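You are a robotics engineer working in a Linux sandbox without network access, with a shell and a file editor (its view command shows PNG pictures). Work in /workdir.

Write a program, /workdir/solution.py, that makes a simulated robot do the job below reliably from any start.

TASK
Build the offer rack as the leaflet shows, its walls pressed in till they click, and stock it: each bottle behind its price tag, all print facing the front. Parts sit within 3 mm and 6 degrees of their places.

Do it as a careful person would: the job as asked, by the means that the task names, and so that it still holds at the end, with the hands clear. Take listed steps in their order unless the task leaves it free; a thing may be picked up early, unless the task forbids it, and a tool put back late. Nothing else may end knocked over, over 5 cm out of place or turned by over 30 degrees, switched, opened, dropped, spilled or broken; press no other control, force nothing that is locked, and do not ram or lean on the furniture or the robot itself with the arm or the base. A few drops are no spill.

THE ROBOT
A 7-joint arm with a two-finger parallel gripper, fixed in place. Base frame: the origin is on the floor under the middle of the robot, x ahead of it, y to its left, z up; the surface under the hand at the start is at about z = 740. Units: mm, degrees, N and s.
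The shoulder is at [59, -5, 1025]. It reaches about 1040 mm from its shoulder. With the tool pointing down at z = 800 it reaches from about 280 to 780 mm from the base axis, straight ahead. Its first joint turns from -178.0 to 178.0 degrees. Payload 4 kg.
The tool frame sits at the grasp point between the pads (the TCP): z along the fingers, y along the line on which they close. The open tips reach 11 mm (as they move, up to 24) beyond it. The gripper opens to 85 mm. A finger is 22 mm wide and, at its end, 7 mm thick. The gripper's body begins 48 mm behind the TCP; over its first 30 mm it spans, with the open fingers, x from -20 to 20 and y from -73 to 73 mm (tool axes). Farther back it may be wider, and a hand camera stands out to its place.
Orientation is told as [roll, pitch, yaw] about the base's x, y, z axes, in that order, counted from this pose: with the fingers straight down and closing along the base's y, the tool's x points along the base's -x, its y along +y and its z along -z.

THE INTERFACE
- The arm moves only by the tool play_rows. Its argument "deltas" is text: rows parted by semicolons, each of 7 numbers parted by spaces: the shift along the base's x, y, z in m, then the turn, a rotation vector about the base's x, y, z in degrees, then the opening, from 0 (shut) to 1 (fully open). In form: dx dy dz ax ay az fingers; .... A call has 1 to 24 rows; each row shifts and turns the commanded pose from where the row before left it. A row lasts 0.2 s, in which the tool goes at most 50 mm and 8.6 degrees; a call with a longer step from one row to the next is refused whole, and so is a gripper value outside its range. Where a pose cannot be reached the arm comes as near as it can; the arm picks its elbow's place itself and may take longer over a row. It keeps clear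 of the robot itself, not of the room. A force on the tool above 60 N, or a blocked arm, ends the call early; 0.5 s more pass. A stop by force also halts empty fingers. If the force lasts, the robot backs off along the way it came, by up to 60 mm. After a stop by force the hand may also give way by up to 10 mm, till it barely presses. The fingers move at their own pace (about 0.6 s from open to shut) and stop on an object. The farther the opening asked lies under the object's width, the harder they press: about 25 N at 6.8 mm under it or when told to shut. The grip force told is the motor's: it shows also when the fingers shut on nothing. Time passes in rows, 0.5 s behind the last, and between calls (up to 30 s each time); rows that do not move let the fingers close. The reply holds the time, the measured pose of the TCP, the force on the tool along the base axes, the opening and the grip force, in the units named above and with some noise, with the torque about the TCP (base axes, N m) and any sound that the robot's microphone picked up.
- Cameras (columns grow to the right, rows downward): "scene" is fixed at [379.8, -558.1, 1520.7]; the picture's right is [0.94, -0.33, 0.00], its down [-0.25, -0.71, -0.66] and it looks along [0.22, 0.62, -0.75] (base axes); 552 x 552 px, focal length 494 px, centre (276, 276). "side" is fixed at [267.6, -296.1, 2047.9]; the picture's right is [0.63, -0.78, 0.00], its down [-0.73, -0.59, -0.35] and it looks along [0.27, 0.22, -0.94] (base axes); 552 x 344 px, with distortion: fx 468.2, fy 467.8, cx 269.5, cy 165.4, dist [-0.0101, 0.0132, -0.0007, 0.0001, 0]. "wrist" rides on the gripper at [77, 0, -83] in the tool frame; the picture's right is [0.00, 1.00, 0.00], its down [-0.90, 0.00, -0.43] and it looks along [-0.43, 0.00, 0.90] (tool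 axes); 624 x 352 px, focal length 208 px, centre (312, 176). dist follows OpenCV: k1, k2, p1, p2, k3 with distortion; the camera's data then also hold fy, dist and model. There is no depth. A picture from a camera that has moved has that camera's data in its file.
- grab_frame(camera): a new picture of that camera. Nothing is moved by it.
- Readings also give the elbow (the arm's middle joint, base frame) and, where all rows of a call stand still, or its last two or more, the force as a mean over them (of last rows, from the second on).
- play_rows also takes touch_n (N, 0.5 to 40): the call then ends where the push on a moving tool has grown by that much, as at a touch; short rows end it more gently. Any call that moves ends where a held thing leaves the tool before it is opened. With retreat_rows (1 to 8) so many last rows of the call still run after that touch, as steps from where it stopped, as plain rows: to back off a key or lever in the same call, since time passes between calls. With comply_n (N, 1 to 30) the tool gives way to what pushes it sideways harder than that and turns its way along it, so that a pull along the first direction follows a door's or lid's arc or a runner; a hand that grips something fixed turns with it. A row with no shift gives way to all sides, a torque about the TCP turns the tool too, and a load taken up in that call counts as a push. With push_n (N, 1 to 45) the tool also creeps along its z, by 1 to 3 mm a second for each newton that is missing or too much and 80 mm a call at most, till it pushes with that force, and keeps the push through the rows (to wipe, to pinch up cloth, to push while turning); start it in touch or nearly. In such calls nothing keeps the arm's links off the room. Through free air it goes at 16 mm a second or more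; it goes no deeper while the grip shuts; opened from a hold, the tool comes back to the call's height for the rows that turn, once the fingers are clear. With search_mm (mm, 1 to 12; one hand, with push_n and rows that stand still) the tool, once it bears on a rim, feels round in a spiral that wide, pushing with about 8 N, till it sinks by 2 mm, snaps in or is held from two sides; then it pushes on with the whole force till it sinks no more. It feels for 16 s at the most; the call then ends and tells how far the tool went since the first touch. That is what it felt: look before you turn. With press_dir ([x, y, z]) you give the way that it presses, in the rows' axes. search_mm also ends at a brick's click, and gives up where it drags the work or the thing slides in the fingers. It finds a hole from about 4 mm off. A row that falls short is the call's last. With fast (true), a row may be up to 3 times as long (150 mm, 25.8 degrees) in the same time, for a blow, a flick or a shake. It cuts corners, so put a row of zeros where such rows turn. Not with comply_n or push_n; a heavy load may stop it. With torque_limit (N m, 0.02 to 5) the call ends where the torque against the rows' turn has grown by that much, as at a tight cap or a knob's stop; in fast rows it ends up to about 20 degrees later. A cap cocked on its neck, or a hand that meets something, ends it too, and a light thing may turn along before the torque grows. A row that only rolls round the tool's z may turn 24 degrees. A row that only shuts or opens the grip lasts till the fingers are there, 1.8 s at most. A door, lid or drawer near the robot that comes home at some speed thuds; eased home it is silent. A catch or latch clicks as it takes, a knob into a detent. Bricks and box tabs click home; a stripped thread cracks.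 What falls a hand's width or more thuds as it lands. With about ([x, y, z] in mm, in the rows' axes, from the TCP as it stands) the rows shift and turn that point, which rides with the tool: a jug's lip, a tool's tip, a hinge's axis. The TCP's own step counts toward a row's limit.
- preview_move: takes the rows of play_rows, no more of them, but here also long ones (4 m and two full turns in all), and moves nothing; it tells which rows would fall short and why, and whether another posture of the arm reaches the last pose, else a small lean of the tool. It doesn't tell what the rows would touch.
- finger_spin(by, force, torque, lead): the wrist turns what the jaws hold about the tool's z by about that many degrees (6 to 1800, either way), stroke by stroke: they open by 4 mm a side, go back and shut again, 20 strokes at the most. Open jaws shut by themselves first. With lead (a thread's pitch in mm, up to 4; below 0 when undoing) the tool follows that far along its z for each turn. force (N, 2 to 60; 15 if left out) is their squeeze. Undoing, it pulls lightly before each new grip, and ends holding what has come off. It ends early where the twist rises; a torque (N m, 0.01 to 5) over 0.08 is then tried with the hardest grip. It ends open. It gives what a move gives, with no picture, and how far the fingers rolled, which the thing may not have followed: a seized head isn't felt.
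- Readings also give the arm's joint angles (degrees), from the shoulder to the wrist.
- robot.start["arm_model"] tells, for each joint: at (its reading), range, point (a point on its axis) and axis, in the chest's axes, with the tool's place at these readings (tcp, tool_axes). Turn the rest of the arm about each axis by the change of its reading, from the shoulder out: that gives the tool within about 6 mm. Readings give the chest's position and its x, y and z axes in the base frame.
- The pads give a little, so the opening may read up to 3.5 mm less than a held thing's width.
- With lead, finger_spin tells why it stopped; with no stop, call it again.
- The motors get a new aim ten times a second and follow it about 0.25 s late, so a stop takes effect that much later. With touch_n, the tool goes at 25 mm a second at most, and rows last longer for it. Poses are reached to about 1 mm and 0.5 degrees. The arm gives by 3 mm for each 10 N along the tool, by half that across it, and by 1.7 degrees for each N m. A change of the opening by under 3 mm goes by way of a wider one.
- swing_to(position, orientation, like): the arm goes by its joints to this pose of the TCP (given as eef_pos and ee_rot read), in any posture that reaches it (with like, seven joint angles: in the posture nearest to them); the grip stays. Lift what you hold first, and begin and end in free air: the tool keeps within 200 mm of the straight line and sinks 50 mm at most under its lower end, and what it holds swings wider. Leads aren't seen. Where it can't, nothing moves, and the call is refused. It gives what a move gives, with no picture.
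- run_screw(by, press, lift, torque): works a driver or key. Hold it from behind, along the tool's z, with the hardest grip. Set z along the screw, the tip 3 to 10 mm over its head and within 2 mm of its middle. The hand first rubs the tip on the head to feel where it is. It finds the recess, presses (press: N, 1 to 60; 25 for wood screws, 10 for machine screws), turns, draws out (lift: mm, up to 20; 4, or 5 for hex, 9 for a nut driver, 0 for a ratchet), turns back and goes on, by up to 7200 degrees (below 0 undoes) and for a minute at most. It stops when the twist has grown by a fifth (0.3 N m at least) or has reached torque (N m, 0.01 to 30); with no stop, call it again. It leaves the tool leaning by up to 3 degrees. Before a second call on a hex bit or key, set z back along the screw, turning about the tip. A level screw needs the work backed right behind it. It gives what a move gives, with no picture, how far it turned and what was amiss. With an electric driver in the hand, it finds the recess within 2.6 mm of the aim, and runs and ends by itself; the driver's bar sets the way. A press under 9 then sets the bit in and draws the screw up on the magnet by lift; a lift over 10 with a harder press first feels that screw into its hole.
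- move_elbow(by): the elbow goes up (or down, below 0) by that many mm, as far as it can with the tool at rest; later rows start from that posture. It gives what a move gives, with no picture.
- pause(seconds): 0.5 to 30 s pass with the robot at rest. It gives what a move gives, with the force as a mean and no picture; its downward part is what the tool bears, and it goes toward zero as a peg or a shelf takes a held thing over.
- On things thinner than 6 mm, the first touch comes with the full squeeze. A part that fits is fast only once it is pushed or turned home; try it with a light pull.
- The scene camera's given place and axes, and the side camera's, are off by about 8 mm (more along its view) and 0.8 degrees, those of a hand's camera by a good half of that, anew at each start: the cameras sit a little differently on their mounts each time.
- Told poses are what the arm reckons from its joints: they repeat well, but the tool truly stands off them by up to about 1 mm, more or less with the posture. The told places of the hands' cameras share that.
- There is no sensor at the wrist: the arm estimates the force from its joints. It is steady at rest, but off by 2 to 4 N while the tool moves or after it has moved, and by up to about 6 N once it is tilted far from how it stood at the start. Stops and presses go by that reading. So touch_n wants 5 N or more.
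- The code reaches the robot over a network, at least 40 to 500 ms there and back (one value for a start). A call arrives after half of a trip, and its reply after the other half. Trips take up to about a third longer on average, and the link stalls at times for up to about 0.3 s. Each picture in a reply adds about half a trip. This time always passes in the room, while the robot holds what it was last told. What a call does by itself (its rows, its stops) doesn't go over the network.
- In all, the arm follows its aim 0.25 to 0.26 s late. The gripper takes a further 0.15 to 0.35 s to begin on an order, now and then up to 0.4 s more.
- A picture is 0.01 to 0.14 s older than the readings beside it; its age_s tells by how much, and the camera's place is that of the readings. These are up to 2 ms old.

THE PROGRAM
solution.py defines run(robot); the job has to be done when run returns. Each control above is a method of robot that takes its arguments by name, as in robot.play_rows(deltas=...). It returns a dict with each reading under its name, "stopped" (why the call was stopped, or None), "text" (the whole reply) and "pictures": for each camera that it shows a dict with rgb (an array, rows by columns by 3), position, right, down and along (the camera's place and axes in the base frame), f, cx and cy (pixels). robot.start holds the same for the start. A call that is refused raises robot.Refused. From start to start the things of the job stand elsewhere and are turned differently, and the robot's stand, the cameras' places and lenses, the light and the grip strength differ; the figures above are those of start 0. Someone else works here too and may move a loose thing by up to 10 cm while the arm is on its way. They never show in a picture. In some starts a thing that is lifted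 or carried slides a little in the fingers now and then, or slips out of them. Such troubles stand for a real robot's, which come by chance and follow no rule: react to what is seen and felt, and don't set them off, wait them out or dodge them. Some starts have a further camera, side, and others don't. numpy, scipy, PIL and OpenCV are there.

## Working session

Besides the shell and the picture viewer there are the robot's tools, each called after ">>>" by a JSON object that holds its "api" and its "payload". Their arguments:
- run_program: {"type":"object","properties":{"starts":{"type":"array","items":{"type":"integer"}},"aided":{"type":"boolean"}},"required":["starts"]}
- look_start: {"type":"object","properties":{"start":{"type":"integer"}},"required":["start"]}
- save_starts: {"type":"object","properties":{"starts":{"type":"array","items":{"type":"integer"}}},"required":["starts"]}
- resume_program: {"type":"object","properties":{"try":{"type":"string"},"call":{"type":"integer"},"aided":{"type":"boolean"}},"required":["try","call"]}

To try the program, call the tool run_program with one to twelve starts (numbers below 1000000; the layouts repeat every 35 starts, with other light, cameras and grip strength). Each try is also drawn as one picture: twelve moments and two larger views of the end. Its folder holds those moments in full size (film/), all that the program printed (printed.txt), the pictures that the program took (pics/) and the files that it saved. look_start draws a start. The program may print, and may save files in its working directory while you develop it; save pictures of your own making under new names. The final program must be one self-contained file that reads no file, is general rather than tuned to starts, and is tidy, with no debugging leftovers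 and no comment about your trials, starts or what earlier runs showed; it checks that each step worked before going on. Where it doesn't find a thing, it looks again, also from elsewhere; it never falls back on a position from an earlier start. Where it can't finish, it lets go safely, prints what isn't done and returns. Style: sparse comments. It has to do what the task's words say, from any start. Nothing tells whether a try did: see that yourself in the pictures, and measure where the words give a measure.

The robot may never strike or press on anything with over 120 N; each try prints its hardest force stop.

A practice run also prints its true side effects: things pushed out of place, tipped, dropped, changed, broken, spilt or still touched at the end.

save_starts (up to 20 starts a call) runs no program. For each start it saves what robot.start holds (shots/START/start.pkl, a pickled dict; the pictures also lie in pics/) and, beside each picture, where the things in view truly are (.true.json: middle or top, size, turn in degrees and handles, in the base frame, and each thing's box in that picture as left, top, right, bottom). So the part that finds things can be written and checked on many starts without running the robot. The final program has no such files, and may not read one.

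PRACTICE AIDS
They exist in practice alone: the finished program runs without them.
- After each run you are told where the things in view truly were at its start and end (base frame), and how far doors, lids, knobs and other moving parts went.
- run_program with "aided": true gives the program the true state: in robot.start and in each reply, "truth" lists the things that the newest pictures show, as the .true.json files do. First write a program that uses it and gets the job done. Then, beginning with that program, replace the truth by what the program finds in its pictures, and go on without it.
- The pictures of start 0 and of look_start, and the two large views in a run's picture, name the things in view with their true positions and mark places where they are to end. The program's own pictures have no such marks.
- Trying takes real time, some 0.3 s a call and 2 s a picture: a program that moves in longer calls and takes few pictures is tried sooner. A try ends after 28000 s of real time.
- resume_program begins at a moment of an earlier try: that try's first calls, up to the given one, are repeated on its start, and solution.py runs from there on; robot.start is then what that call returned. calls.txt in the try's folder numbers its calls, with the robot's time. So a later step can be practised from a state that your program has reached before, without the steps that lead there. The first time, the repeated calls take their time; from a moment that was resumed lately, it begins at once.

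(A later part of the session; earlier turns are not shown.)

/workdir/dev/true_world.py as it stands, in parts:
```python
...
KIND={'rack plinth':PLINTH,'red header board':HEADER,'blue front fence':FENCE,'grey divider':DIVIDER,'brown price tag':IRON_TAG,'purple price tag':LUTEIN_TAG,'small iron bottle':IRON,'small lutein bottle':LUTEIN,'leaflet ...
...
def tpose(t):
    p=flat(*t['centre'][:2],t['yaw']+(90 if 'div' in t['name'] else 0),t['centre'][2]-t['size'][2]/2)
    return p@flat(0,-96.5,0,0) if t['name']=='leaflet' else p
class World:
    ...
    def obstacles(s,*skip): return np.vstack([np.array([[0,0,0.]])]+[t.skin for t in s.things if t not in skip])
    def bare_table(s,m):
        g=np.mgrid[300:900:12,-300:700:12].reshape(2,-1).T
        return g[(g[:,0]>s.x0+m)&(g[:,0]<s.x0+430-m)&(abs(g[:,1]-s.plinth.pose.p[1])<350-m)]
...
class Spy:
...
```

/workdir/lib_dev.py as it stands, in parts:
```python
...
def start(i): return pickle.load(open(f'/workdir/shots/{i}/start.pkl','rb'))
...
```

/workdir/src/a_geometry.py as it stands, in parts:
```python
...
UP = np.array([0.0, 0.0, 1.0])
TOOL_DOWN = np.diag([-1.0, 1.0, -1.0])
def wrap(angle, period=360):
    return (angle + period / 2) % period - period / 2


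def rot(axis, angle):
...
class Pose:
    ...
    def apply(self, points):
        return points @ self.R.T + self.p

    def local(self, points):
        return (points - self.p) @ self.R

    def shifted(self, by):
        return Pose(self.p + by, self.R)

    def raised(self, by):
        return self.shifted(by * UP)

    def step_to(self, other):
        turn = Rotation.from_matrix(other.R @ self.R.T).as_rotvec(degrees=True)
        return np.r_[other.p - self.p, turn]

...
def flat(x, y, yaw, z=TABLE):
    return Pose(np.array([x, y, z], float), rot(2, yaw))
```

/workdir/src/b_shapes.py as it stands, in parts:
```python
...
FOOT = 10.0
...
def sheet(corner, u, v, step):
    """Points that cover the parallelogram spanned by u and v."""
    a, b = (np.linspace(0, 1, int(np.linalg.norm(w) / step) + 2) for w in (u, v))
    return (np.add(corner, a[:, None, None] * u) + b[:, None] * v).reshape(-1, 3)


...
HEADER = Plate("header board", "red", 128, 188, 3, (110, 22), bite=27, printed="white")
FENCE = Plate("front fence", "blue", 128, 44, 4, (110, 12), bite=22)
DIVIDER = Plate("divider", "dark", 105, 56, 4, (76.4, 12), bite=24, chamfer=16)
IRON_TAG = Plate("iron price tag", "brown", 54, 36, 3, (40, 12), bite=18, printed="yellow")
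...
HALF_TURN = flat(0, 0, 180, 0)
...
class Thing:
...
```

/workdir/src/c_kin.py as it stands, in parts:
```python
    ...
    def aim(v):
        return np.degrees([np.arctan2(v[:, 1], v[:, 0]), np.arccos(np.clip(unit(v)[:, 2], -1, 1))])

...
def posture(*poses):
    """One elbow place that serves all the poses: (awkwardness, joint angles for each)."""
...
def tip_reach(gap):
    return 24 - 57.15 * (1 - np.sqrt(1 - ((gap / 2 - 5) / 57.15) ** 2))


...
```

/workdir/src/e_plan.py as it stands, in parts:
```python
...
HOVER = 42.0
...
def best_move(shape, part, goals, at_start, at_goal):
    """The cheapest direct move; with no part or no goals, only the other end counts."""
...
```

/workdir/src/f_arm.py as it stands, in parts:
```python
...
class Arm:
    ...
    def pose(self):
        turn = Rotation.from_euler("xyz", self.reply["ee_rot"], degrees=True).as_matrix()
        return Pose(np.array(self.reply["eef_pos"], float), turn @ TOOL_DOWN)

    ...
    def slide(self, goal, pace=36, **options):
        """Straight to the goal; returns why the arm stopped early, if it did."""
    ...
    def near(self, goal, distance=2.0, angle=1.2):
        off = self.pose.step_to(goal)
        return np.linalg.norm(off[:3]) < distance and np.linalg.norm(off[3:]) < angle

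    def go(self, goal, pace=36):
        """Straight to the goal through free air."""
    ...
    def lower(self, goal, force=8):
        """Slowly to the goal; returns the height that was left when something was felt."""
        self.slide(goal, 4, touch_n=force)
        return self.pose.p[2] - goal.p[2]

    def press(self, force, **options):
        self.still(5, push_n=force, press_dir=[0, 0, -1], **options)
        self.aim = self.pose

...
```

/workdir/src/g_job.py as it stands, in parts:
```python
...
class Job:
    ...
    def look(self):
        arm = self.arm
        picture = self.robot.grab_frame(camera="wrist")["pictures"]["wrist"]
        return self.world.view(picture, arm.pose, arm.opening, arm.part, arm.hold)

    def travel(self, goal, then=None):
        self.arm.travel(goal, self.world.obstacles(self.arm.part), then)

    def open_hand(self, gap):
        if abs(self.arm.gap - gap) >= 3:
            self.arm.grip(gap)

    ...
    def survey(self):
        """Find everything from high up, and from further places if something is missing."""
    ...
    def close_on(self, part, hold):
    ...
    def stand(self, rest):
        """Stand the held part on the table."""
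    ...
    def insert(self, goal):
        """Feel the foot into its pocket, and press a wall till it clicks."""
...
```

>>> {"api": "run_program", "payload": {"starts": [101,102,103,104,105,106,107,108,109,110,111,112], "aided": true}}

```text
start 101: the program ran to its end; ended at 576 s after 305 calls; force stops 0; side effects: none; picture: runs/010_start101/film.png
truly, at the start (base frame, mm): rack plinth middle [489.0, 193.0, 751.0], turned 105.0 degrees; brown price tag middle [323.0, -69.0, 758.0], turned -60.0 degrees; small iron bottle middle [477.0, 47.0, 782.0], turned -58.0 degrees; small iron bottle middle [542.0, -64.0, 782.0], turned 70.0 degrees; purple price tag middle [303.0, 10.0, 758.0], turned -114.0 degrees; small lutein bottle middle [411.0, -69.0, 782.0], turned -107.0 degrees; small lutein bottle middle [571.0, 30.0, 782.0], turned 113.0 degrees; grey divider middle [362.0, 322.0, 768.0], turned -82.0 degrees; grey divider middle [514.0, 313.0, 768.0], turned -86.0 degrees; grey divider middle [463.0, 513.0, 768.0], turned -107.0 degrees; blue front fence middle [503.0, 405.0, 762.0], turned -87.0 degrees; red header board middle [594.0, 458.0, 834.0], turned -91.0 degrees; leaflet middle [751.0, 221.0, 873.0], turned -83.0 degrees
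truly, at the end (base frame, mm): rack plinth middle [489.0, 193.0, 751.0], turned 105.0 degrees; brown price tag middle [563.0, 182.0, 770.0], turned 105.0 degrees; small iron bottle middle [516.0, 170.0, 805.0], turned 105.0 degrees; small iron bottle middle [462.0, 156.0, 805.0], turned 105.0 degrees; purple price tag middle [547.0, 239.0, 770.0], turned 105.0 degrees; small lutein bottle middle [500.0, 226.0, 805.0], turned 105.0 degrees; small lutein bottle middle [448.0, 212.0, 805.0], turned 105.0 degrees; grey divider middle [466.0, 248.0, 780.0], turned 105.0 degrees; grey divider middle [481.0, 191.0, 780.0], turned -75.0 degrees; grey divider middle [497.0, 134.0, 780.0], turned -75.0 degrees; blue front fence middle [535.0, 205.0, 774.0], turned 105.0 degrees; red header board middle [428.0, 176.0, 846.0], turned 105.0 degrees; leaflet middle [751.0, 221.0, 873.0], turned -83.0 degrees
seated 11 real 514 cpu 15 pics 76

start 102: the program ran to its end; ended at 690 s after 321 calls; force stops 0; side effects: none; picture: runs/010_start102/film.png
truly, at the start (base frame, mm): rack plinth middle [582.0, 264.0, 751.0], turned 180.0 degrees; brown price tag middle [425.0, 36.0, 758.0], turned -79.0 degrees; small iron bottle middle [529.0, 109.0, 782.0], turned -25.0 degrees; small iron bottle middle [653.0, 7.0, 782.0], turned -117.0 degrees; purple price tag middle [434.0, 132.0, 758.0], turned 42.0 degrees; small lutein bottle middle [543.0, -26.0, 782.0], turned 9.0 degrees; small lutein bottle middle [699.0, 104.0, 782.0], turned 92.0 degrees; grey divider middle [467.0, 433.0, 768.0], turned -106.0 degrees; grey divider middle [502.0, 503.0, 768.0], turned -111.0 degrees; grey divider middle [460.0, 579.0, 768.0], turned -85.0 degrees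; blue front fence middle [600.0, 486.0, 762.0], turned 94.0 degrees; red header board middle [662.0, 504.0, 834.0], turned -106.0 degrees
truly, at the end (base frame, mm): rack plinth middle [582.0, 263.0, 751.0], turned 180.0 degrees; brown price tag middle [612.0, 332.0, 770.0], turned 180.0 degrees; small iron bottle middle [612.0, 227.0, 805.0], turned -180.0 degrees; small iron bottle middle [611.0, 283.0, 805.0], turned -180.0 degrees; purple price tag middle [553.0, 332.0, 770.0], turned 180.0 degrees; small lutein bottle middle [552.0, 227.0, 805.0], turned -180.0 degrees; small lutein bottle middle [553.0, 282.0, 805.0], turned -179.0 degrees; grey divider middle [582.0, 256.0, 780.0], turned 0.0 degrees; grey divider middle [523.0, 256.0, 780.0], turned 180.0 degrees; grey divider middle [641.0, 256.0, 780.0], turned 180.0 degrees; blue front fence middle [583.0, 311.0, 774.0], turned 180.0 degrees; red header board middle [582.0, 200.0, 846.0], turned 180.0 degrees; leaflet middle [861.0, 289.0, 873.0], turned -83.0 degrees
seated 11 real 573 cpu 14 pics 76

start 103: the program ran to its end; ended at 710 s after 348 calls; force stops 0; side effects: none; picture: runs/010_start103/film.png
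truly, at the start (base frame, mm): rack plinth middle [413.0, 231.0, 751.0], turned -88.0 degrees; brown price tag middle [373.0, -32.0, 758.0], turned -105.0 degrees; small iron bottle middle [479.0, 77.0, 782.0], turned 160.0 degrees; small iron bottle middle [700.0, 37.0, 782.0], turned -121.0 degrees; purple price tag middle [373.0, 109.0, 758.0], turned -99.0 degrees; small lutein bottle middle [520.0, -14.0, 782.0], turned -146.0 degrees; small lutein bottle middle [612.0, 81.0, 782.0], turned -51.0 degrees; grey divider middle [393.0, 343.0, 768.0], turned -98.0 degrees; grey divider middle [467.0, 402.0, 768.0], turned -96.0 degrees; grey divider middle [474.0, 503.0, 768.0], turned -98.0 degrees; blue front fence middle [596.0, 263.0, 762.0], turned 49.0 degrees; red header board middle [588.0, 409.0, 834.0], turned -105.0 degrees
truly, at the end (base frame, mm): rack plinth middle [414.0, 231.0, 751.0], turned -88.0 degrees; brown price tag middle [343.0, 259.0, 770.0], turned -88.0 degrees; small iron bottle middle [394.0, 261.0, 805.0], turned -88.0 degrees; small iron bottle middle [448.0, 263.0, 805.0], turned -88.0 degrees; purple price tag middle [345.0, 200.0, 770.0], turned -88.0 degrees; small lutein bottle middle [449.0, 203.0, 805.0], turned -88.0 degrees; small lutein bottle middle [395.0, 200.0, 805.0], turned -88.0 degrees; grey divider middle [423.0, 172.0, 780.0], turned -88.0 degrees; grey divider middle [421.0, 231.0, 780.0], turned 92.0 degrees; grey divider middle [419.0, 290.0, 780.0], turned 92.0 degrees; blue front fence middle [366.0, 230.0, 774.0], turned -88.0 degrees; red header board middle [477.0, 233.0, 846.0], turned -88.0 degrees
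the fingers missed the lutein bottle
seated 11 real 599 cpu 16 pics 85

start 104: the program ran to its end; ended at 785 s after 382 calls; force stops 0; side effects: none; picture: runs/010_start104/film.png
truly, at the start (base frame, mm): rack plinth middle [546.0, 296.0, 751.0], turned -37.0 degrees; brown price tag middle [341.0, 35.0, 758.0], turned -104.0 degrees; small iron bottle middle [495.0, 95.0, 782.0], turned -72.0 degrees; small iron bottle middle [599.0, 23.0, 782.0], turned -139.0 degrees; purple price tag middle [382.0, 155.0, 758.0], turned -22.0 degrees; small lutein bottle middle [477.0, -9.0, 782.0], turned -107.0 degrees; small lutein bottle middle [652.0, 138.0, 782.0], turned -82.0 degrees; grey divider middle [473.0, 451.0, 768.0], turned -79.0 degrees; grey divider middle [531.0, 502.0, 768.0], turned -106.0 degrees; grey divider middle [492.0, 588.0, 768.0], turned -108.0 degrees; blue front fence middle [732.0, 354.0, 762.0], turned 93.0 degrees; red header board middle [617.0, 527.0, 834.0], turned -95.0 degrees
truly, at the end (base frame, mm): rack plinth middle [546.0, 297.0, 751.0], turned -37.0 degrees; brown price tag middle [481.0, 259.0, 770.0], turned -37.0 degrees; small iron bottle middle [512.0, 299.0, 805.0], turned -37.0 degrees; small iron bottle middle [543.0, 344.0, 805.0], turned -37.0 degrees; purple price tag middle [528.0, 224.0, 770.0], turned -37.0 degrees; small lutein bottle middle [558.0, 264.0, 805.0], turned -37.0 degrees; small lutein bottle middle [590.0, 308.0, 805.0], turned -36.0 degrees; grey divider middle [551.0, 303.0, 780.0], turned -37.0 degrees; grey divider middle [503.0, 338.0, 780.0], turned -37.0 degrees; grey divider middle [598.0, 267.0, 780.0], turned -37.0 degrees; blue front fence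 middle [517.0, 258.0, 774.0], turned 143.0 degrees; red header board middle [584.0, 347.0, 846.0], turned -37.0 degrees; long post middle [569.0, -190.0, 809.0], turned -90.0 degrees; short post middle [484.0, -190.0, 784.0], turned -90.0 degrees; leaflet middle [912.0, 297.0, 873.0], turned -95.0 degrees; round offer sign middle [664.0, -190.0, 762.0], turned -90.0 degrees
in hand header board [-1.2 -0.2 -8. ] tilt 1 yaw 0
the header board did not go home
in hand header board [-4.6  0.2  0.5] tilt 5 yaw 0
in hand divider [  2.1   0.3 -10.9] tilt 3 yaw 0
seated 11 real 691 cpu 15 pics 87

start 105: the program ran to its end; ended at 140 s after 73 calls; force stops 0; side effects: none; picture: runs/010_start105/film.png
truly, at the start (base frame, mm): rack plinth middle [504.0, 32.0, 751.0], turned -100.0 degrees; brown price tag middle [475.0, -295.0, 758.0], turned -92.0 degrees; small iron bottle middle [535.0, -153.0, 782.0], turned -85.0 degrees; small iron bottle middle [732.0, -123.0, 782.0], turned -99.0 degrees; purple price tag middle [445.0, -139.0, 758.0], turned -102.0 degrees; small lutein bottle middle [607.0, -265.0, 782.0], turned -117.0 degrees; small lutein bottle middle [623.0, -190.0, 782.0], turned 179.0 degrees; grey divider middle [508.0, 182.0, 768.0], turned -88.0 degrees; grey divider middle [523.0, 255.0, 768.0], turned -67.0 degrees; grey divider middle [601.0, 365.0, 768.0], turned -91.0 degrees; blue front fence middle [654.0, 200.0, 762.0], turned -99.0 degrees; red header board middle [762.0, 233.0, 834.0], turned -75.0 degrees; brass bearing middle [444.0, -440.0, 745.0], turned 90.0 degrees; short post middle [534.0, -440.0, 784.0], turned -90.0 degrees; long post middle [619.0, -440.0, 809.0], turned -90.0 degrees; orange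 turntable middle [479.0, -575.0, 759.0], turned -90.0 degrees
truly, at the end (base frame, mm): rack plinth middle [504.0, 32.0, 751.0], turned -100.0 degrees; brown price tag middle [475.0, -295.0, 758.0], turned -92.0 degrees; small iron bottle middle [535.0, -153.0, 782.0], turned -85.0 degrees; small iron bottle middle [732.0, -123.0, 782.0], turned -99.0 degrees; purple price tag middle [445.0, -139.0, 758.0], turned -102.0 degrees; small lutein bottle middle [607.0, -265.0, 782.0], turned -117.0 degrees; small lutein bottle middle [623.0, -190.0, 782.0], turned 179.0 degrees; grey divider middle [508.0, 182.0, 768.0], turned -88.0 degrees; grey divider middle [523.0, 255.0, 768.0], turned -67.0 degrees; grey divider middle [601.0, 365.0, 768.0], turned -91.0 degrees; blue front fence middle [691.0, 197.0, 744.0], turned -100.0 degrees; red header board middle [566.0, 21.0, 846.0], turned -100.0 degrees
the front fence slipped out of the fingers
ERR SystemError("lying [('blue front fence', [691.0, 197.0, 744.0], 98)]") ['run', 'run', 'recover', 'survey', 'find_all']
seated 1 real 120 cpu 6 pics 25

start 106: the program ran to its end; ended at 511 s after 262 calls; force stops 0; side effects: none; picture: runs/010_start106/film.png
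truly, at the start (base frame, mm): rack plinth middle [631.0, 331.0, 751.0], turned -3.0 degrees; brown price tag middle [345.0, 112.0, 758.0], turned -106.0 degrees; small iron bottle middle [504.0, 220.0, 782.0], turned -89.0 degrees; small iron bottle middle [589.0, 16.0, 782.0], turned 135.0 degrees; purple price tag middle [372.0, 207.0, 758.0], turned -77.0 degrees; small lutein bottle middle [450.0, 38.0, 782.0], turned 123.0 degrees; small lutein bottle middle [632.0, 193.0, 782.0], turned -88.0 degrees; grey divider middle [427.0, 379.0, 768.0], turned -102.0 degrees; grey divider middle [472.0, 478.0, 768.0], turned -61.0 degrees; grey divider middle [380.0, 554.0, 768.0], turned -117.0 degrees; blue front fence middle [562.0, 616.0, 762.0], turned 37.0 degrees; red header board middle [661.0, 534.0, 834.0], turned -76.0 degrees; short post middle [484.0, -190.0, 784.0], turned -90.0 degrees; long post middle [569.0, -190.0, 809.0], turned -90.0 degrees; brass bearing middle [394.0, -190.0, 745.0], turned 90.0 degrees; orange turntable middle [429.0, -325.0, 759.0], turned -90.0 degrees
truly, at the end (base frame, mm): rack plinth middle [630.0, 330.0, 751.0], turned -3.0 degrees; brown price tag middle [345.0, 112.0, 758.0], turned -106.0 degrees; small iron bottle middle [504.0, 220.0, 782.0], turned -89.0 degrees; small iron bottle middle [589.0, 16.0, 782.0], turned 135.0 degrees; purple price tag middle [372.0, 207.0, 758.0], turned -77.0 degrees; small lutein bottle middle [450.0, 38.0, 782.0], turned 123.0 degrees; small lutein bottle middle [632.0, 193.0, 782.0], turned -88.0 degrees; grey divider middle [589.0, 489.0, 744.0], turned 46.0 degrees; grey divider middle [631.0, 337.0, 780.0], turned -3.0 degrees; grey divider middle [572.0, 340.0, 780.0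], turned 177.0 degrees; blue front fence middle [628.0, 282.0, 774.0], turned -3.0 degrees; red header board middle [634.0, 393.0, 846.0], turned -3.0 degrees; leaflet middle [859.0, 379.0, 873.0], turned -99.0 degrees
the front fence slipped out of the fingers
the divider slipped out of the fingers
in hand divider [  7.2   1.  -14.9] tilt 6 yaw 0
the divider did not go home
in hand divider [-1.  -0.3 -3.9] tilt 4 yaw 0
in hand divider [ 0.2 -0.8 -3.2] tilt 0 yaw 0
the divider slipped out of the fingers
ERR SystemError("lying [('grey divider', [589.0, 489.0, 744.0], 95)]") ['run', 'run', 'recover', 'survey', 'find_all']
seated 4 real 446 cpu 11 pics 72

start 107: the program ran to its end; ended at 345 s after 169 calls; force stops 0; side effects: none; picture: runs/010_start107/film.png
truly, at the start (base frame, mm): rack plinth middle [537.0, 331.0, 751.0], turned 78.0 degrees; brown price tag middle [382.0, 154.0, 758.0], turned -86.0 degrees; small iron bottle middle [519.0, 184.0, 782.0], turned -10.0 degrees; small iron bottle middle [634.0, 57.0, 782.0], turned -96.0 degrees; purple price tag middle [455.0, 169.0, 758.0], turned -61.0 degrees; small lutein bottle middle [505.0, 89.0, 782.0], turned 47.0 degrees; small lutein bottle middle [627.0, 177.0, 782.0], turned -88.0 degrees; grey divider middle [481.0, 509.0, 768.0], turned -80.0 degrees; grey divider middle [508.0, 553.0, 768.0], turned -97.0 degrees; grey divider middle [477.0, 604.0, 768.0], turned -83.0 degrees; blue front fence middle [467.0, 661.0, 762.0], turned 15.0 degrees; red header board middle [660.0, 543.0, 834.0], turned -63.0 degrees; short post middle [534.0, -140.0, 784.0], turned -90.0 degrees; brass bearing middle [444.0, -140.0, 745.0], turned 90.0 degrees; long post middle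 [619.0, -140.0, 809.0], turned -90.0 degrees; orange turntable middle [479.0, -275.0, 759.0], turned -90.0 degrees
truly, at the end (base frame, mm): rack plinth middle [537.0, 331.0, 751.0], turned 78.0 degrees; brown price tag middle [382.0, 154.0, 758.0], turned -86.0 degrees; small iron bottle middle [519.0, 184.0, 782.0], turned -10.0 degrees; small iron bottle middle [634.0, 57.0, 782.0], turned -96.0 degrees; purple price tag middle [455.0, 169.0, 758.0], turned -61.0 degrees; small lutein bottle middle [505.0, 89.0, 782.0], turned 47.0 degrees; small lutein bottle middle [627.0, 177.0, 782.0], turned -88.0 degrees; grey divider middle [518.0, 275.0, 780.0], turned 78.0 degrees; grey divider middle [556.0, 511.0, 744.0], turned -6.0 degrees; grey divider middle [530.0, 333.0, 780.0], turned 78.0 degrees; blue front fence middle [584.0, 321.0, 774.0], turned 78.0 degrees; red header board middle [476.0, 345.0, 846.0], turned 78.0 degrees
in hand front fence [ 0.7  0.8 -2.7] tilt 4 yaw 0
the divider slipped out of the fingers
ERR SystemError("lying [('grey divider', [556.0, 511.0, 744.0], 95)]") ['run', 'run', 'recover', 'survey', 'find_all']
seated 4 real 308 cpu 10 pics 43

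start 108: the program ran to its end; ended at 715 s after 370 calls; force stops 0; side effects: none; picture: runs/010_start108/film.png
truly, at the start (base frame, mm): rack plinth middle [567.0, 252.0, 751.0], turned 6.0 degrees; brown price tag middle [436.0, -60.0, 758.0], turned -92.0 degrees; small iron bottle middle [509.0, 106.0, 782.0], turned -43.0 degrees; small iron bottle middle [750.0, 2.0, 782.0], turned -107.0 degrees; purple price tag middle [412.0, 179.0, 758.0], turned -69.0 degrees; small lutein bottle middle [638.0, -64.0, 782.0], turned -150.0 degrees; small lutein bottle middle [544.0, 18.0, 782.0], turned -71.0 degrees; grey divider middle [526.0, 385.0, 768.0], turned -72.0 degrees; grey divider middle [516.0, 449.0, 768.0], turned -107.0 degrees; grey divider middle [509.0, 540.0, 768.0], turned -57.0 degrees; blue front fence middle [634.0, 492.0, 762.0], turned -53.0 degrees; red header board middle [734.0, 361.0, 834.0], turned -87.0 degrees; short post middle [534.0, -240.0, 784.0], turned -90.0 degrees; long post middle [619.0, -240.0, 809.0], turned -90.0 degrees; brass bearing middle [444.0, -240.0, 745.0], turned 90.0 degrees; round offer sign middle [714.0, -240.0, 762.0], turned -90.0 degrees
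truly, at the end (base frame, mm): rack plinth middle [567.0, 252.0, 751.0], turned 6.0 degrees; brown price tag middle [546.0, 180.0, 770.0], turned 6.0 degrees; small iron bottle middle [540.0, 229.0, 805.0], turned 6.0 degrees; small iron bottle middle [534.0, 283.0, 805.0], turned 6.0 degrees; purple price tag middle [604.0, 187.0, 770.0], turned 6.0 degrees; small lutein bottle middle [593.0, 289.0, 805.0], turned 7.0 degrees; small lutein bottle middle [599.0, 236.0, 805.0], turned 6.0 degrees; grey divider middle [625.0, 266.0, 780.0], turned -174.0 degrees; grey divider middle [567.0, 260.0, 780.0], turned 6.0 degrees; grey divider middle [508.0, 253.0, 780.0], turned 6.0 degrees; blue front fence middle [573.0, 204.0, 774.0], turned -174.0 degrees; red header board middle [560.0, 315.0, 846.0], turned 6.0 degrees; leaflet middle [895.0, 346.0, 873.0], turned -93.0 degrees; short post middle [534.0, -240.0, 784.0], turned -90.0 degrees; long post middle [619.0, -240.0, 809.0], turned -90.0 degrees; brass bearing middle [444.0, -240.0, 745.0], turned 90.0 degrees
the header board slipped out of the fingers
in hand front fence [  0.4  -0.  -11.7] tilt 1 yaw 0
the divider slipped out of the fingers
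in hand divider [ 1.1  0.  -3.1] tilt 3 yaw 0
seated 11 real 622 cpu 25 pics 94

start 109: the program ran to its end; ended at 583 s after 309 calls; force stops 0; side effects: none; picture: runs/010_start109/film.png
truly, at the start (base frame, mm): rack plinth middle [577.0, 318.0, 751.0], turned 110.0 degrees; brown price tag middle [419.0, 17.0, 758.0], turned -85.0 degrees; small iron bottle middle [461.0, 163.0, 782.0], turned -95.0 degrees; small iron bottle middle [688.0, 159.0, 782.0], turned -113.0 degrees; purple price tag middle [395.0, 234.0, 758.0], turned -140.0 degrees; small lutein bottle middle [475.0, 87.0, 782.0], turned 16.0 degrees; small lutein bottle middle [583.0, 107.0, 782.0], turned -129.0 degrees; grey divider middle [397.0, 451.0, 768.0], turned -111.0 degrees; grey divider middle [399.0, 557.0, 768.0], turned -87.0 degrees; grey divider middle [436.0, 626.0, 768.0], turned -67.0 degrees; blue front fence middle [576.0, 466.0, 762.0], turned -16.0 degrees; red header board middle [540.0, 591.0, 834.0], turned -67.0 degrees
truly, at the end (base frame, mm): rack plinth middle [576.0, 317.0, 751.0], turned 110.0 degrees; brown price tag middle [651.0, 313.0, 770.0], turned 110.0 degrees; small iron bottle middle [605.0, 293.0, 805.0], turned 110.0 degrees; small iron bottle middle [553.0, 277.0, 805.0], turned 110.0 degrees; purple price tag middle [631.0, 369.0, 770.0], turned 110.0 degrees; small lutein bottle middle [533.0, 332.0, 805.0], turned 110.0 degrees; small lutein bottle middle [583.0, 352.0, 805.0], turned 110.0 degrees; grey divider middle [549.0, 370.0, 780.0], turned 110.0 degrees; grey divider middle [569.0, 315.0, 780.0], turned 110.0 degrees; grey divider middle [589.0, 259.0, 780.0], turned 110.0 degrees; blue front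 fence middle [621.0, 334.0, 774.0], turned 110.0 degrees; red header board middle [517.0, 296.0, 846.0], turned 110.0 degrees; leaflet middle [849.0, 249.0, 873.0], turned -86.0 degrees
seated 11 real 542 cpu 17 pics 74

start 110: the program ran to its end; ended at 504 s after 308 calls; force stops 0; side effects: none; picture: runs/010_start110/film.png
truly, at the start (base frame, mm): rack plinth middle [486.0, 134.0, 751.0], turned 102.0 degrees; brown price tag middle [309.0, -153.0, 758.0], turned -178.0 degrees; small iron bottle middle [419.0, -28.0, 782.0], turned -44.0 degrees; small iron bottle middle [560.0, -161.0, 782.0], turned -140.0 degrees; purple price tag middle [336.0, -14.0, 758.0], turned -59.0 degrees; small lutein bottle middle [460.0, -134.0, 782.0], turned -97.0 degrees; small lutein bottle middle [612.0, -40.0, 782.0], turned -57.0 degrees; grey divider middle [454.0, 266.0, 768.0], turned -105.0 degrees; grey divider middle [419.0, 348.0, 768.0], turned -78.0 degrees; grey divider middle [371.0, 405.0, 768.0], turned -75.0 degrees; blue front fence middle [320.0, 242.0, 762.0], turned 115.0 degrees; red header board middle [593.0, 347.0, 834.0], turned -125.0 degrees
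truly, at the end (base frame, mm): rack plinth middle [486.0, 134.0, 751.0], turned 102.0 degrees; brown price tag middle [559.0, 120.0, 770.0], turned 102.0 degrees; small iron bottle middle [458.0, 98.0, 805.0], turned 102.0 degrees; small iron bottle middle [513.0, 110.0, 805.0], turned 97.0 degrees; purple price tag middle [547.0, 177.0, 770.0], turned 102.0 degrees; small lutein bottle middle [500.0, 167.0, 805.0], turned 102.0 degrees; small lutein bottle middle [445.0, 155.0, 805.0], turned 106.0 degrees; grey divider middle [466.0, 190.0, 780.0], turned -78.0 degrees; grey divider middle [478.0, 133.0, 780.0], turned -78.0 degrees; grey divider middle [491.0, 75.0, 780.0], turned -78.0 degrees; blue front fence middle [533.0, 144.0, 774.0], turned 102.0 degrees; red header board middle [424.0, 121.0, 846.0], turned 102.0 degrees; leaflet middle [810.0, 216.0, 873.0], turned -91.0 degrees
in hand lutein price tag [-3.  -1.1  0.4] tilt 0 yaw 0
in hand lutein bottle [ -1.5  -0.3 -11.3] tilt 1 yaw 0
seated 11 real 474 cpu 12 pics 76

start 111: the program ran to its end; ended at 617 s after 327 calls; force stops 0; side effects: none; picture: runs/010_start111/film.png
truly, at the start (base frame, mm): rack plinth middle [635.0, 285.0, 751.0], turned -129.0 degrees; brown price tag middle [464.0, 141.0, 758.0], turned -88.0 degrees; small iron bottle middle [584.0, 114.0, 782.0], turned -146.0 degrees; small iron bottle middle [731.0, -1.0, 782.0], turned -127.0 degrees; purple price tag middle [496.0, 59.0, 758.0], turned -119.0 degrees; small lutein bottle middle [597.0, -32.0, 782.0], turned -5.0 degrees; small lutein bottle middle [662.0, 124.0, 782.0], turned -91.0 degrees; grey divider middle [525.0, 436.0, 768.0], turned -84.0 degrees; grey divider middle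 [495.0, 494.0, 768.0], turned -61.0 degrees; grey divider middle [549.0, 546.0, 768.0], turned -90.0 degrees; blue front fence middle [598.0, 614.0, 762.0], turned 159.0 degrees; red header board middle [664.0, 478.0, 834.0], turned -60.0 degrees; short post middle [584.0, -190.0, 784.0], turned -90.0 degrees; brass bearing middle [494.0, -190.0, 745.0], turned 90.0 degrees; orange turntable middle [529.0, -325.0, 759.0], turned -90.0 degrees; long post middle [669.0, -190.0, 809.0], turned -90.0 degrees
truly, at the end (base frame, mm): rack plinth middle [635.0, 285.0, 751.0], turned -129.0 degrees; brown price tag middle [601.0, 352.0, 770.0], turned -129.0 degrees; small iron bottle middle [639.0, 320.0, 805.0], turned -129.0 degrees; small iron bottle middle [680.0, 286.0, 805.0], turned -129.0 degrees; purple price tag middle [563.0, 306.0, 770.0], turned -129.0 degrees; small lutein bottle middle [643.0, 240.0, 805.0], turned -129.0 degrees; small lutein bottle middle [602.0, 275.0, 805.0], turned -128.0 degrees; grey divider middle [641.0, 280.0, 780.0], turned -129.0 degrees; grey divider middle [678.0, 326.0, 780.0], turned -129.0 degrees; grey divider middle [604.0, 235.0, 780.0], turned -129.0 degrees; blue front fence middle [598.0, 315.0, 774.0], turned -129.0 degrees; red header board middle [684.0, 245.0, 846.0], turned -129.0 degrees; leaflet middle [1000.0, 277.0, 873.0], turned -87.0 degrees
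seated 11 real 536 cpu 17 pics 76

start 112: the program ran to its end; ended at 579 s after 320 calls; force stops 0; side effects: none; picture: runs/010_start112/film.png
truly, at the start (base frame, mm): rack plinth middle [629.0, 279.0, 751.0], turned 144.0 degrees; brown price tag middle [396.0, 4.0, 758.0], turned -102.0 degrees; small iron bottle middle [529.0, 110.0, 782.0], turned -90.0 degrees; small iron bottle middle [624.0, -19.0, 782.0], turned 101.0 degrees; purple price tag middle [472.0, 66.0, 758.0], turned -74.0 degrees; small lutein bottle middle [497.0, -15.0, 782.0], turned -24.0 degrees; small lutein bottle middle [679.0, 105.0, 782.0], turned -62.0 degrees; grey divider middle [438.0, 340.0, 768.0], turned -110.0 degrees; grey divider middle [563.0, 462.0, 768.0], turned -111.0 degrees; grey divider middle [444.0, 547.0, 768.0], turned -113.0 degrees; blue front fence middle [679.0, 626.0, 762.0], turned -9.0 degrees; red header board middle [659.0, 526.0, 834.0], turned -82.0 degrees; short post middle [534.0, -190.0, 784.0], turned -90.0 degrees; long post middle [619.0, -190.0, 809.0], turned -90.0 degrees; brass bearing middle [444.0, -190.0, 745.0], turned 90.0 degrees; round offer sign middle [714.0, -190.0, 762.0], turned -90.0 degrees
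truly, at the end (base frame, mm): rack plinth middle [626.0, 278.0, 751.0], turned 144.0 degrees; brown price tag middle [691.0, 317.0, 770.0], turned 144.0 degrees; small iron bottle middle [632.0, 230.0, 805.0], turned 144.0 degrees; small iron bottle middle [663.0, 276.0, 805.0], turned 144.0 degrees; purple price tag middle [643.0, 351.0, 770.0], turned 144.0 degrees; small lutein bottle middle [613.0, 311.0, 805.0], turned 144.0 degrees; small lutein bottle middle [582.0, 267.0, 805.0], turned 144.0 degrees; grey divider middle [574.0, 306.0, 780.0], turned 144.0 degrees; grey divider middle [670.0, 237.0, 780.0], turned 144.0 degrees; grey divider middle [622.0, 272.0, 780.0], turned -36.0 degrees; blue front fence middle [655.0, 317.0, 774.0], turned -36.0 degrees; red header board middle [589.0, 227.0, 846.0], turned 144.0 degrees; leaflet middle [941.0, 245.0, 873.0], turned -96.0 degrees
seated 11 real 539 cpu 22 pics 75
```

```bash
cd /workdir && cat > dev/slips.py <<'EOF'
import sys,re,glob
for d in sys.argv[1:]:
    L=open(d+'/log.txt').read().split('\n')
    rows=[]
    for l in L:
        m=re.match(r'([\d.]+) (\w+) (\S+) (\{.*?\}) \[(.*?)\] \[(.*?)\] F\[(.*?)\] g([\d.]+)/([\d.]+) q\[.*?\] ?(.*)',l)
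        if m: rows.append((float(m[1]),m[2],m[3],[float(v) for v in m[5].split(',')],float(m[8]),float(m[9]),m[10]))
    held=None;n=0;total=0
    for k,r in enumerate(rows):
        if 'close_on' in r[2] and r[5]>8 and r[4]>1.2 and held is None: held=k;n+=1
        elif held is not None and 'let_go' in r[2]: total+=r[0]-rows[held][0];held=None
        elif held is not None and (r[4]<1.2 or r[4]<rows[held][4]-6):
            print(d,'carry',n,'gap',rows[held][4],'force',rows[held][5])
            for q in rows[held:k+1]: print('    ',round(q[0]-rows[held][0],1),q[1],q[2][:26],[round(a-b) for a,b in zip(q[3],rows[held][3])],q[4],q[5],q[6][:60])
            held=None
    print(d,'carries',n,'time',round(total),'force',[r[5] for r in rows if 'close_on' in r[2] and r[5]>8][:1])
EOF
python3 dev/slips.py runs/010_start*
```

```text
runs/010_start101 carries 11 time 216 force [23.3]
runs/010_start102 carries 11 time 259 force [21.2]
runs/010_start103 carries 11 time 230 force [16.3]
runs/010_start104 carries 12 time 321 force [35.0]
runs/010_start105 carry 2 gap 2.7 force 31.6
     0.0 play_ still<grip<close_on<take [0, 0, 0] 2.7 31.6  
     1.4 play_ slide<rise<close_on<take [0, 0, 42] 2.7 31.9  
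     3.6 play_ slide<go<travel<travel [0, 0, 213] 0.0 26.2  stopped in row 6: the held thing left the tool; the command
runs/010_start105 carries 2 time 11 force [31.3]
runs/010_start106 carry 2 gap 2.9 force 29.2
     0.0 play_ still<grip<close_on<take [0, 0, 0] 2.9 29.2  
     1.4 play_ slide<rise<close_on<take [-1, 0, 42] 2.9 29.7  
     3.6 play_ slide<go<travel<travel [-24, -30, 233] 0.0 28.1 thud 
runs/010_start106 carry 4 gap 3.9 force 31.3
     0.0 play_ still<grip<close_on<take [0, 0, 0] 3.9 31.3  
     1.4 play_ slide<rise<close_on<take [0, -1, 42] 0.0 28.6  
runs/010_start106 carry 8 gap 3.9 force 30.9
     0.0 play_ still<grip<close_on<take [0, 0, 0] 3.9 30.9  
     1.4 play_ slide<rise<close_on<take [0, 0, 42] 3.9 30.5  
     3.9 play_ slide<go<travel<travel [0, -1, 270] 3.9 31.0  
     8.8 swing swing<swing<travel<travel [87, -13, 263] 0.0 28.6 thud the held thing left the tool; the commanded pose is now
runs/010_start106 carries 8 time 137 force [29.8]
runs/010_start107 carry 5 gap 4.0 force 39.1
     0.0 play_ still<grip<close_on<take [0, 0, 0] 4.0 39.1  
     1.4 play_ slide<rise<close_on<take [0, -1, 43] 4.0 38.9  
     2.8 play_ slide<go<travel<travel [0, 0, 118] 4.0 38.3  
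     7.6 swing swing<swing<travel<travel [39, -83, 120] 0.0 32.9 thud the held thing left the tool; the commanded pose is now
runs/010_start107 carries 5 time 102 force [37.6]
runs/010_start108 carry 1 gap 2.9 force 16.9
     0.0 play_ still<grip<close_on<take [0, 0, 0] 2.9 16.9  
     1.5 play_ slide<rise<close_on<take [0, 1, 41] 0.0 16.0  
runs/010_start108 carry 4 gap 4.0 force 18.4
     0.0 play_ still<grip<close_on<take [0, 0, 0] 4.0 18.4  
     1.5 play_ slide<rise<close_on<take [0, 0, 42] 4.7 0.0  
     2.7 play_ slide<go<travel<travel [1, 0, 45] 0.0 16.2  stopped in row 1: the held thing left the tool; the command
runs/010_start108 carries 13 time 232 force [16.9]
runs/010_start109 carries 11 time 238 force [34.0]
runs/010_start110 carries 11 time 206 force [20.1]
runs/010_start111 carries 11 time 224 force [31.6]
runs/010_start112 carries 11 time 232 force [21.5]
```

```bash
cd /workdir && cat > dev/exp_rake.py <<'EOF'

def lying_angle(shape):
    w=shape.foot[1]
    return -np.degrees(np.arctan2((w-shape.thick)/2,shape.height-FOOT))
def find_true(job,shape,near):
    v=job.look()
    c=[t for t in v['truth'] if KIND.get(t['name']) is shape]
    return min(c,key=lambda t:np.hypot(t['centre'][0]-near[0],t['centre'][1]-near[1]),default=None)
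def rake(job,shape,F,tau,e,pre,mode,short,cam):
    """F: frame on the table under the foot's bottom corner A; x along the foot, y = drag direction."""
    arm=job.arm;w=shape.foot[1];gap=14
    R=rot(0,-tau)@rot(2,90*cam)@TOOL_DOWN
    along=rot(0,-tau)@np.array([0,1.,0])
    def tool(phi,dz=0):
        s,c=np.sin(np.radians(phi)),np.cos(np.radians(phi))
        C=w*np.array([0,s,c]);D=C+FOOT*np.array([0,-c,s])
        if phi<0: C=C-FOOT*np.array([0,1-c,s])
        E=C-(FOOT+e)*along if phi<tau else D-e*along
        return F@Pose(E+11*along-tip_reach(gap)*R[:,2]+dz*UP,R)
    p0=lying_angle(shape)
    job.open_hand(gap)
    job.travel(tool(p0,40),tool(p0))
    arm.go(tool(p0,8))
    left=arm.lower(tool(p0,-5),6)-5
    f0=arm.reply['force']
    phis=np.linspace(p0,90-short,24)
    if mode=='pos':
        arm.slide(tool(p0,left-pre),2)
        poses=[arm.aim]+[tool(p,left-pre) for p in phis[1:]]
        out=[]
        for k in range(0,23,6):
            steps=[a.step_to(b) for a,b in zip(poses[k:k+6],poses[k+1:k+7])]
            arm.aim=poses[min(k+6,23)];arm.rows(steps);out.append((np.array(arm.reply['force'])@F.R)[1:].round(1).tolist())
        arm.slide(Pose(np.r_[arm.aim.p[:2],tool(90,left-pre).p[2]],arm.aim.R),1)
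    else:
        poses=[tool(p) for p in phis];out=[]
        steps=[a.step_to(b) for a,b in zip(poses,poses[1:])]
        arm.press(pre)
        arm.rows(steps,push_n=pre,press_dir=[0,0,-1]);out.append((np.array(arm.reply['force'])@F.R)[1:].round(1).tolist())
        arm.aim=arm.pose;arm.press(pre)
    end=F.R.T@(arm.pose.p-tool(90).p)
    arm.slide(arm.aim.raised(5),1)
    arm.slide(arm.aim.shifted(-45*arm.aim.R[:,2]),8)
    return f'left {left:.1f} F{out} end{end[1:].round(1)}'
def run(robot):
    job=Job(Spy(robot));arm,w=job.arm,job.world
    k=int(round(robot.start['eef_pos'][0]*10+robot.start['eef_pos'][1]*10))
    job.survey()
    shape=PICK[k%len(PICK)]
    part=min((t for t in w.things if t.shape is shape),key=lambda t:abs(np.hypot(*t.pose.p[:2])-520))
    g=w.bare_table(30);r=np.hypot(*g.T);g=g[(r>430)&(r<640)]
    tree=cKDTree(w.obstacles(part)[:,:2]);best=(0,)
    L=shape.height
    for s in g[::2]:
        for yaw in range(0,360,30):
            f=flat(*s,yaw);pts=f.apply(sheet((-shape.length/2,-L-5,0),(shape.length,0,0),(0,L+60,0),25))
            if pts[:,0].min()<w.x0+15: continue
            c=tree.query(pts[:,:2])[0].min()
            if c>best[0] and np.isfinite(posture(f@Pose(np.array([0,15,40.]),rot(0,-30)@rot(2,90)@TOOL_DOWN))[0]) and np.isfinite(posture(f@Pose(np.array([0,0,L]),rot(2,0)@TOOL_DOWN))[0]): best=(c,f)
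    f=best[1];print(shape.name,'room',round(best[0]))
    m=best_move(shape,part,[f,f@HALF_TURN],w.obstacles(part),w.obstacles(part))
    job.open_hand(m.pick.gap);job.travel(m.pick.entry.raised(HOVER),m.pick.closing);arm.lower(m.pick.entry);arm.slide(m.pick.closing,6)
    job.close_on(part,m.pick.hold)
    w.hold_seen=lambda v,p,h:h
    job.stand(m.goal)
    w.things.remove(part)
    here=f
    for trial in TRIALS[shape is HEADER]:
        job.open_hand(0)
        R=rot(0,-10)@rot(2,90)@TOOL_DOWN
        push=lambda y:here@Pose(np.array([0,y,L+10]),R)
        w.things.append(Thing(shape,here));job.travel(push(40).raised(30));w.things.pop()
        arm.go(push(40));arm.slide(push(-12),5);arm.go(push(30).raised(90))
        t=find_true(job,shape,here.p)
        if t is None or t['tilt']<60: print('not lying',t);break
        yaw=here.yaw+wrap(tpose(t).yaw-here.yaw,180)
        p0=np.radians(lying_angle(shape));wd=shape.foot[1]
        F=flat(*t['centre'][:2],yaw)@flat(0,FOOT+(L/2-FOOT)*np.cos(p0)-wd/2*np.sin(p0),0,0)
        msg=rake(job,shape,F,*trial)
        arm.go(arm.aim.raised(50))
        t=find_true(job,shape,F.p)
        print(trial,msg,'=> tilt',t and t['tilt'],t and F.local(np.array(t['centre']))[:2].round())
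        if t is None: break
        if t['tilt']<20: here=flat(*t['centre'][:2],yaw+wrap(tpose(t).yaw-yaw,180))
        else: here=F
PICK=(FENCE,DIVIDER,IRON_TAG,HEADER)
TRIALS=[[(18,3,2.5,'pos',8,1),(18,3,7,'push',8,1),(18,5,1.5,'pos',8,1),(12,3,1.5,'pos',0,1)],[(30,6,3,'pos',5,1),(30,6,10,'push',5,1),(30,8,4,'pos',2,1)]]
EOF
cat > build_exp.sh <<'EOF'
cd /workdir; cat src/a_geometry.py src/b_shapes.py src/c_kin.py src/e_plan.py src/f_arm.py src/g_job.py dev/true_world.py $1 > solution.py; python3 -c "import solution"
EOF
sh build_exp.sh dev/exp_rake.py; python3 - <<'EOF'
import sys; sys.path.insert(0,'/workdir')
from lib_dev import *
for i in range(35):
    s=start(i)['eef_pos'];print(i,int(round(s[0]*10+s[1]*10))%4,end=' | ')
EOF
```

```text
0 1 | 1 3 | 2 1 | 3 3 | 4 1 | 5 2 | 6 3 | 7 3 | 8 1 | 9 3 | 10 3 | 11 3 | 12 1 | 13 0 | 14 0 | 15 1 | 16 3 | 17 3 | 18 1 | 19 3 | 20 2 | 21 1 | 22 3 | 23 2 | 24 1 | 25 2 | 26 2 | 27 1 | 28 1 | 29 1 | 30 3 | 31 0 | 32 2 | 33 0 | 34 0 | 
```

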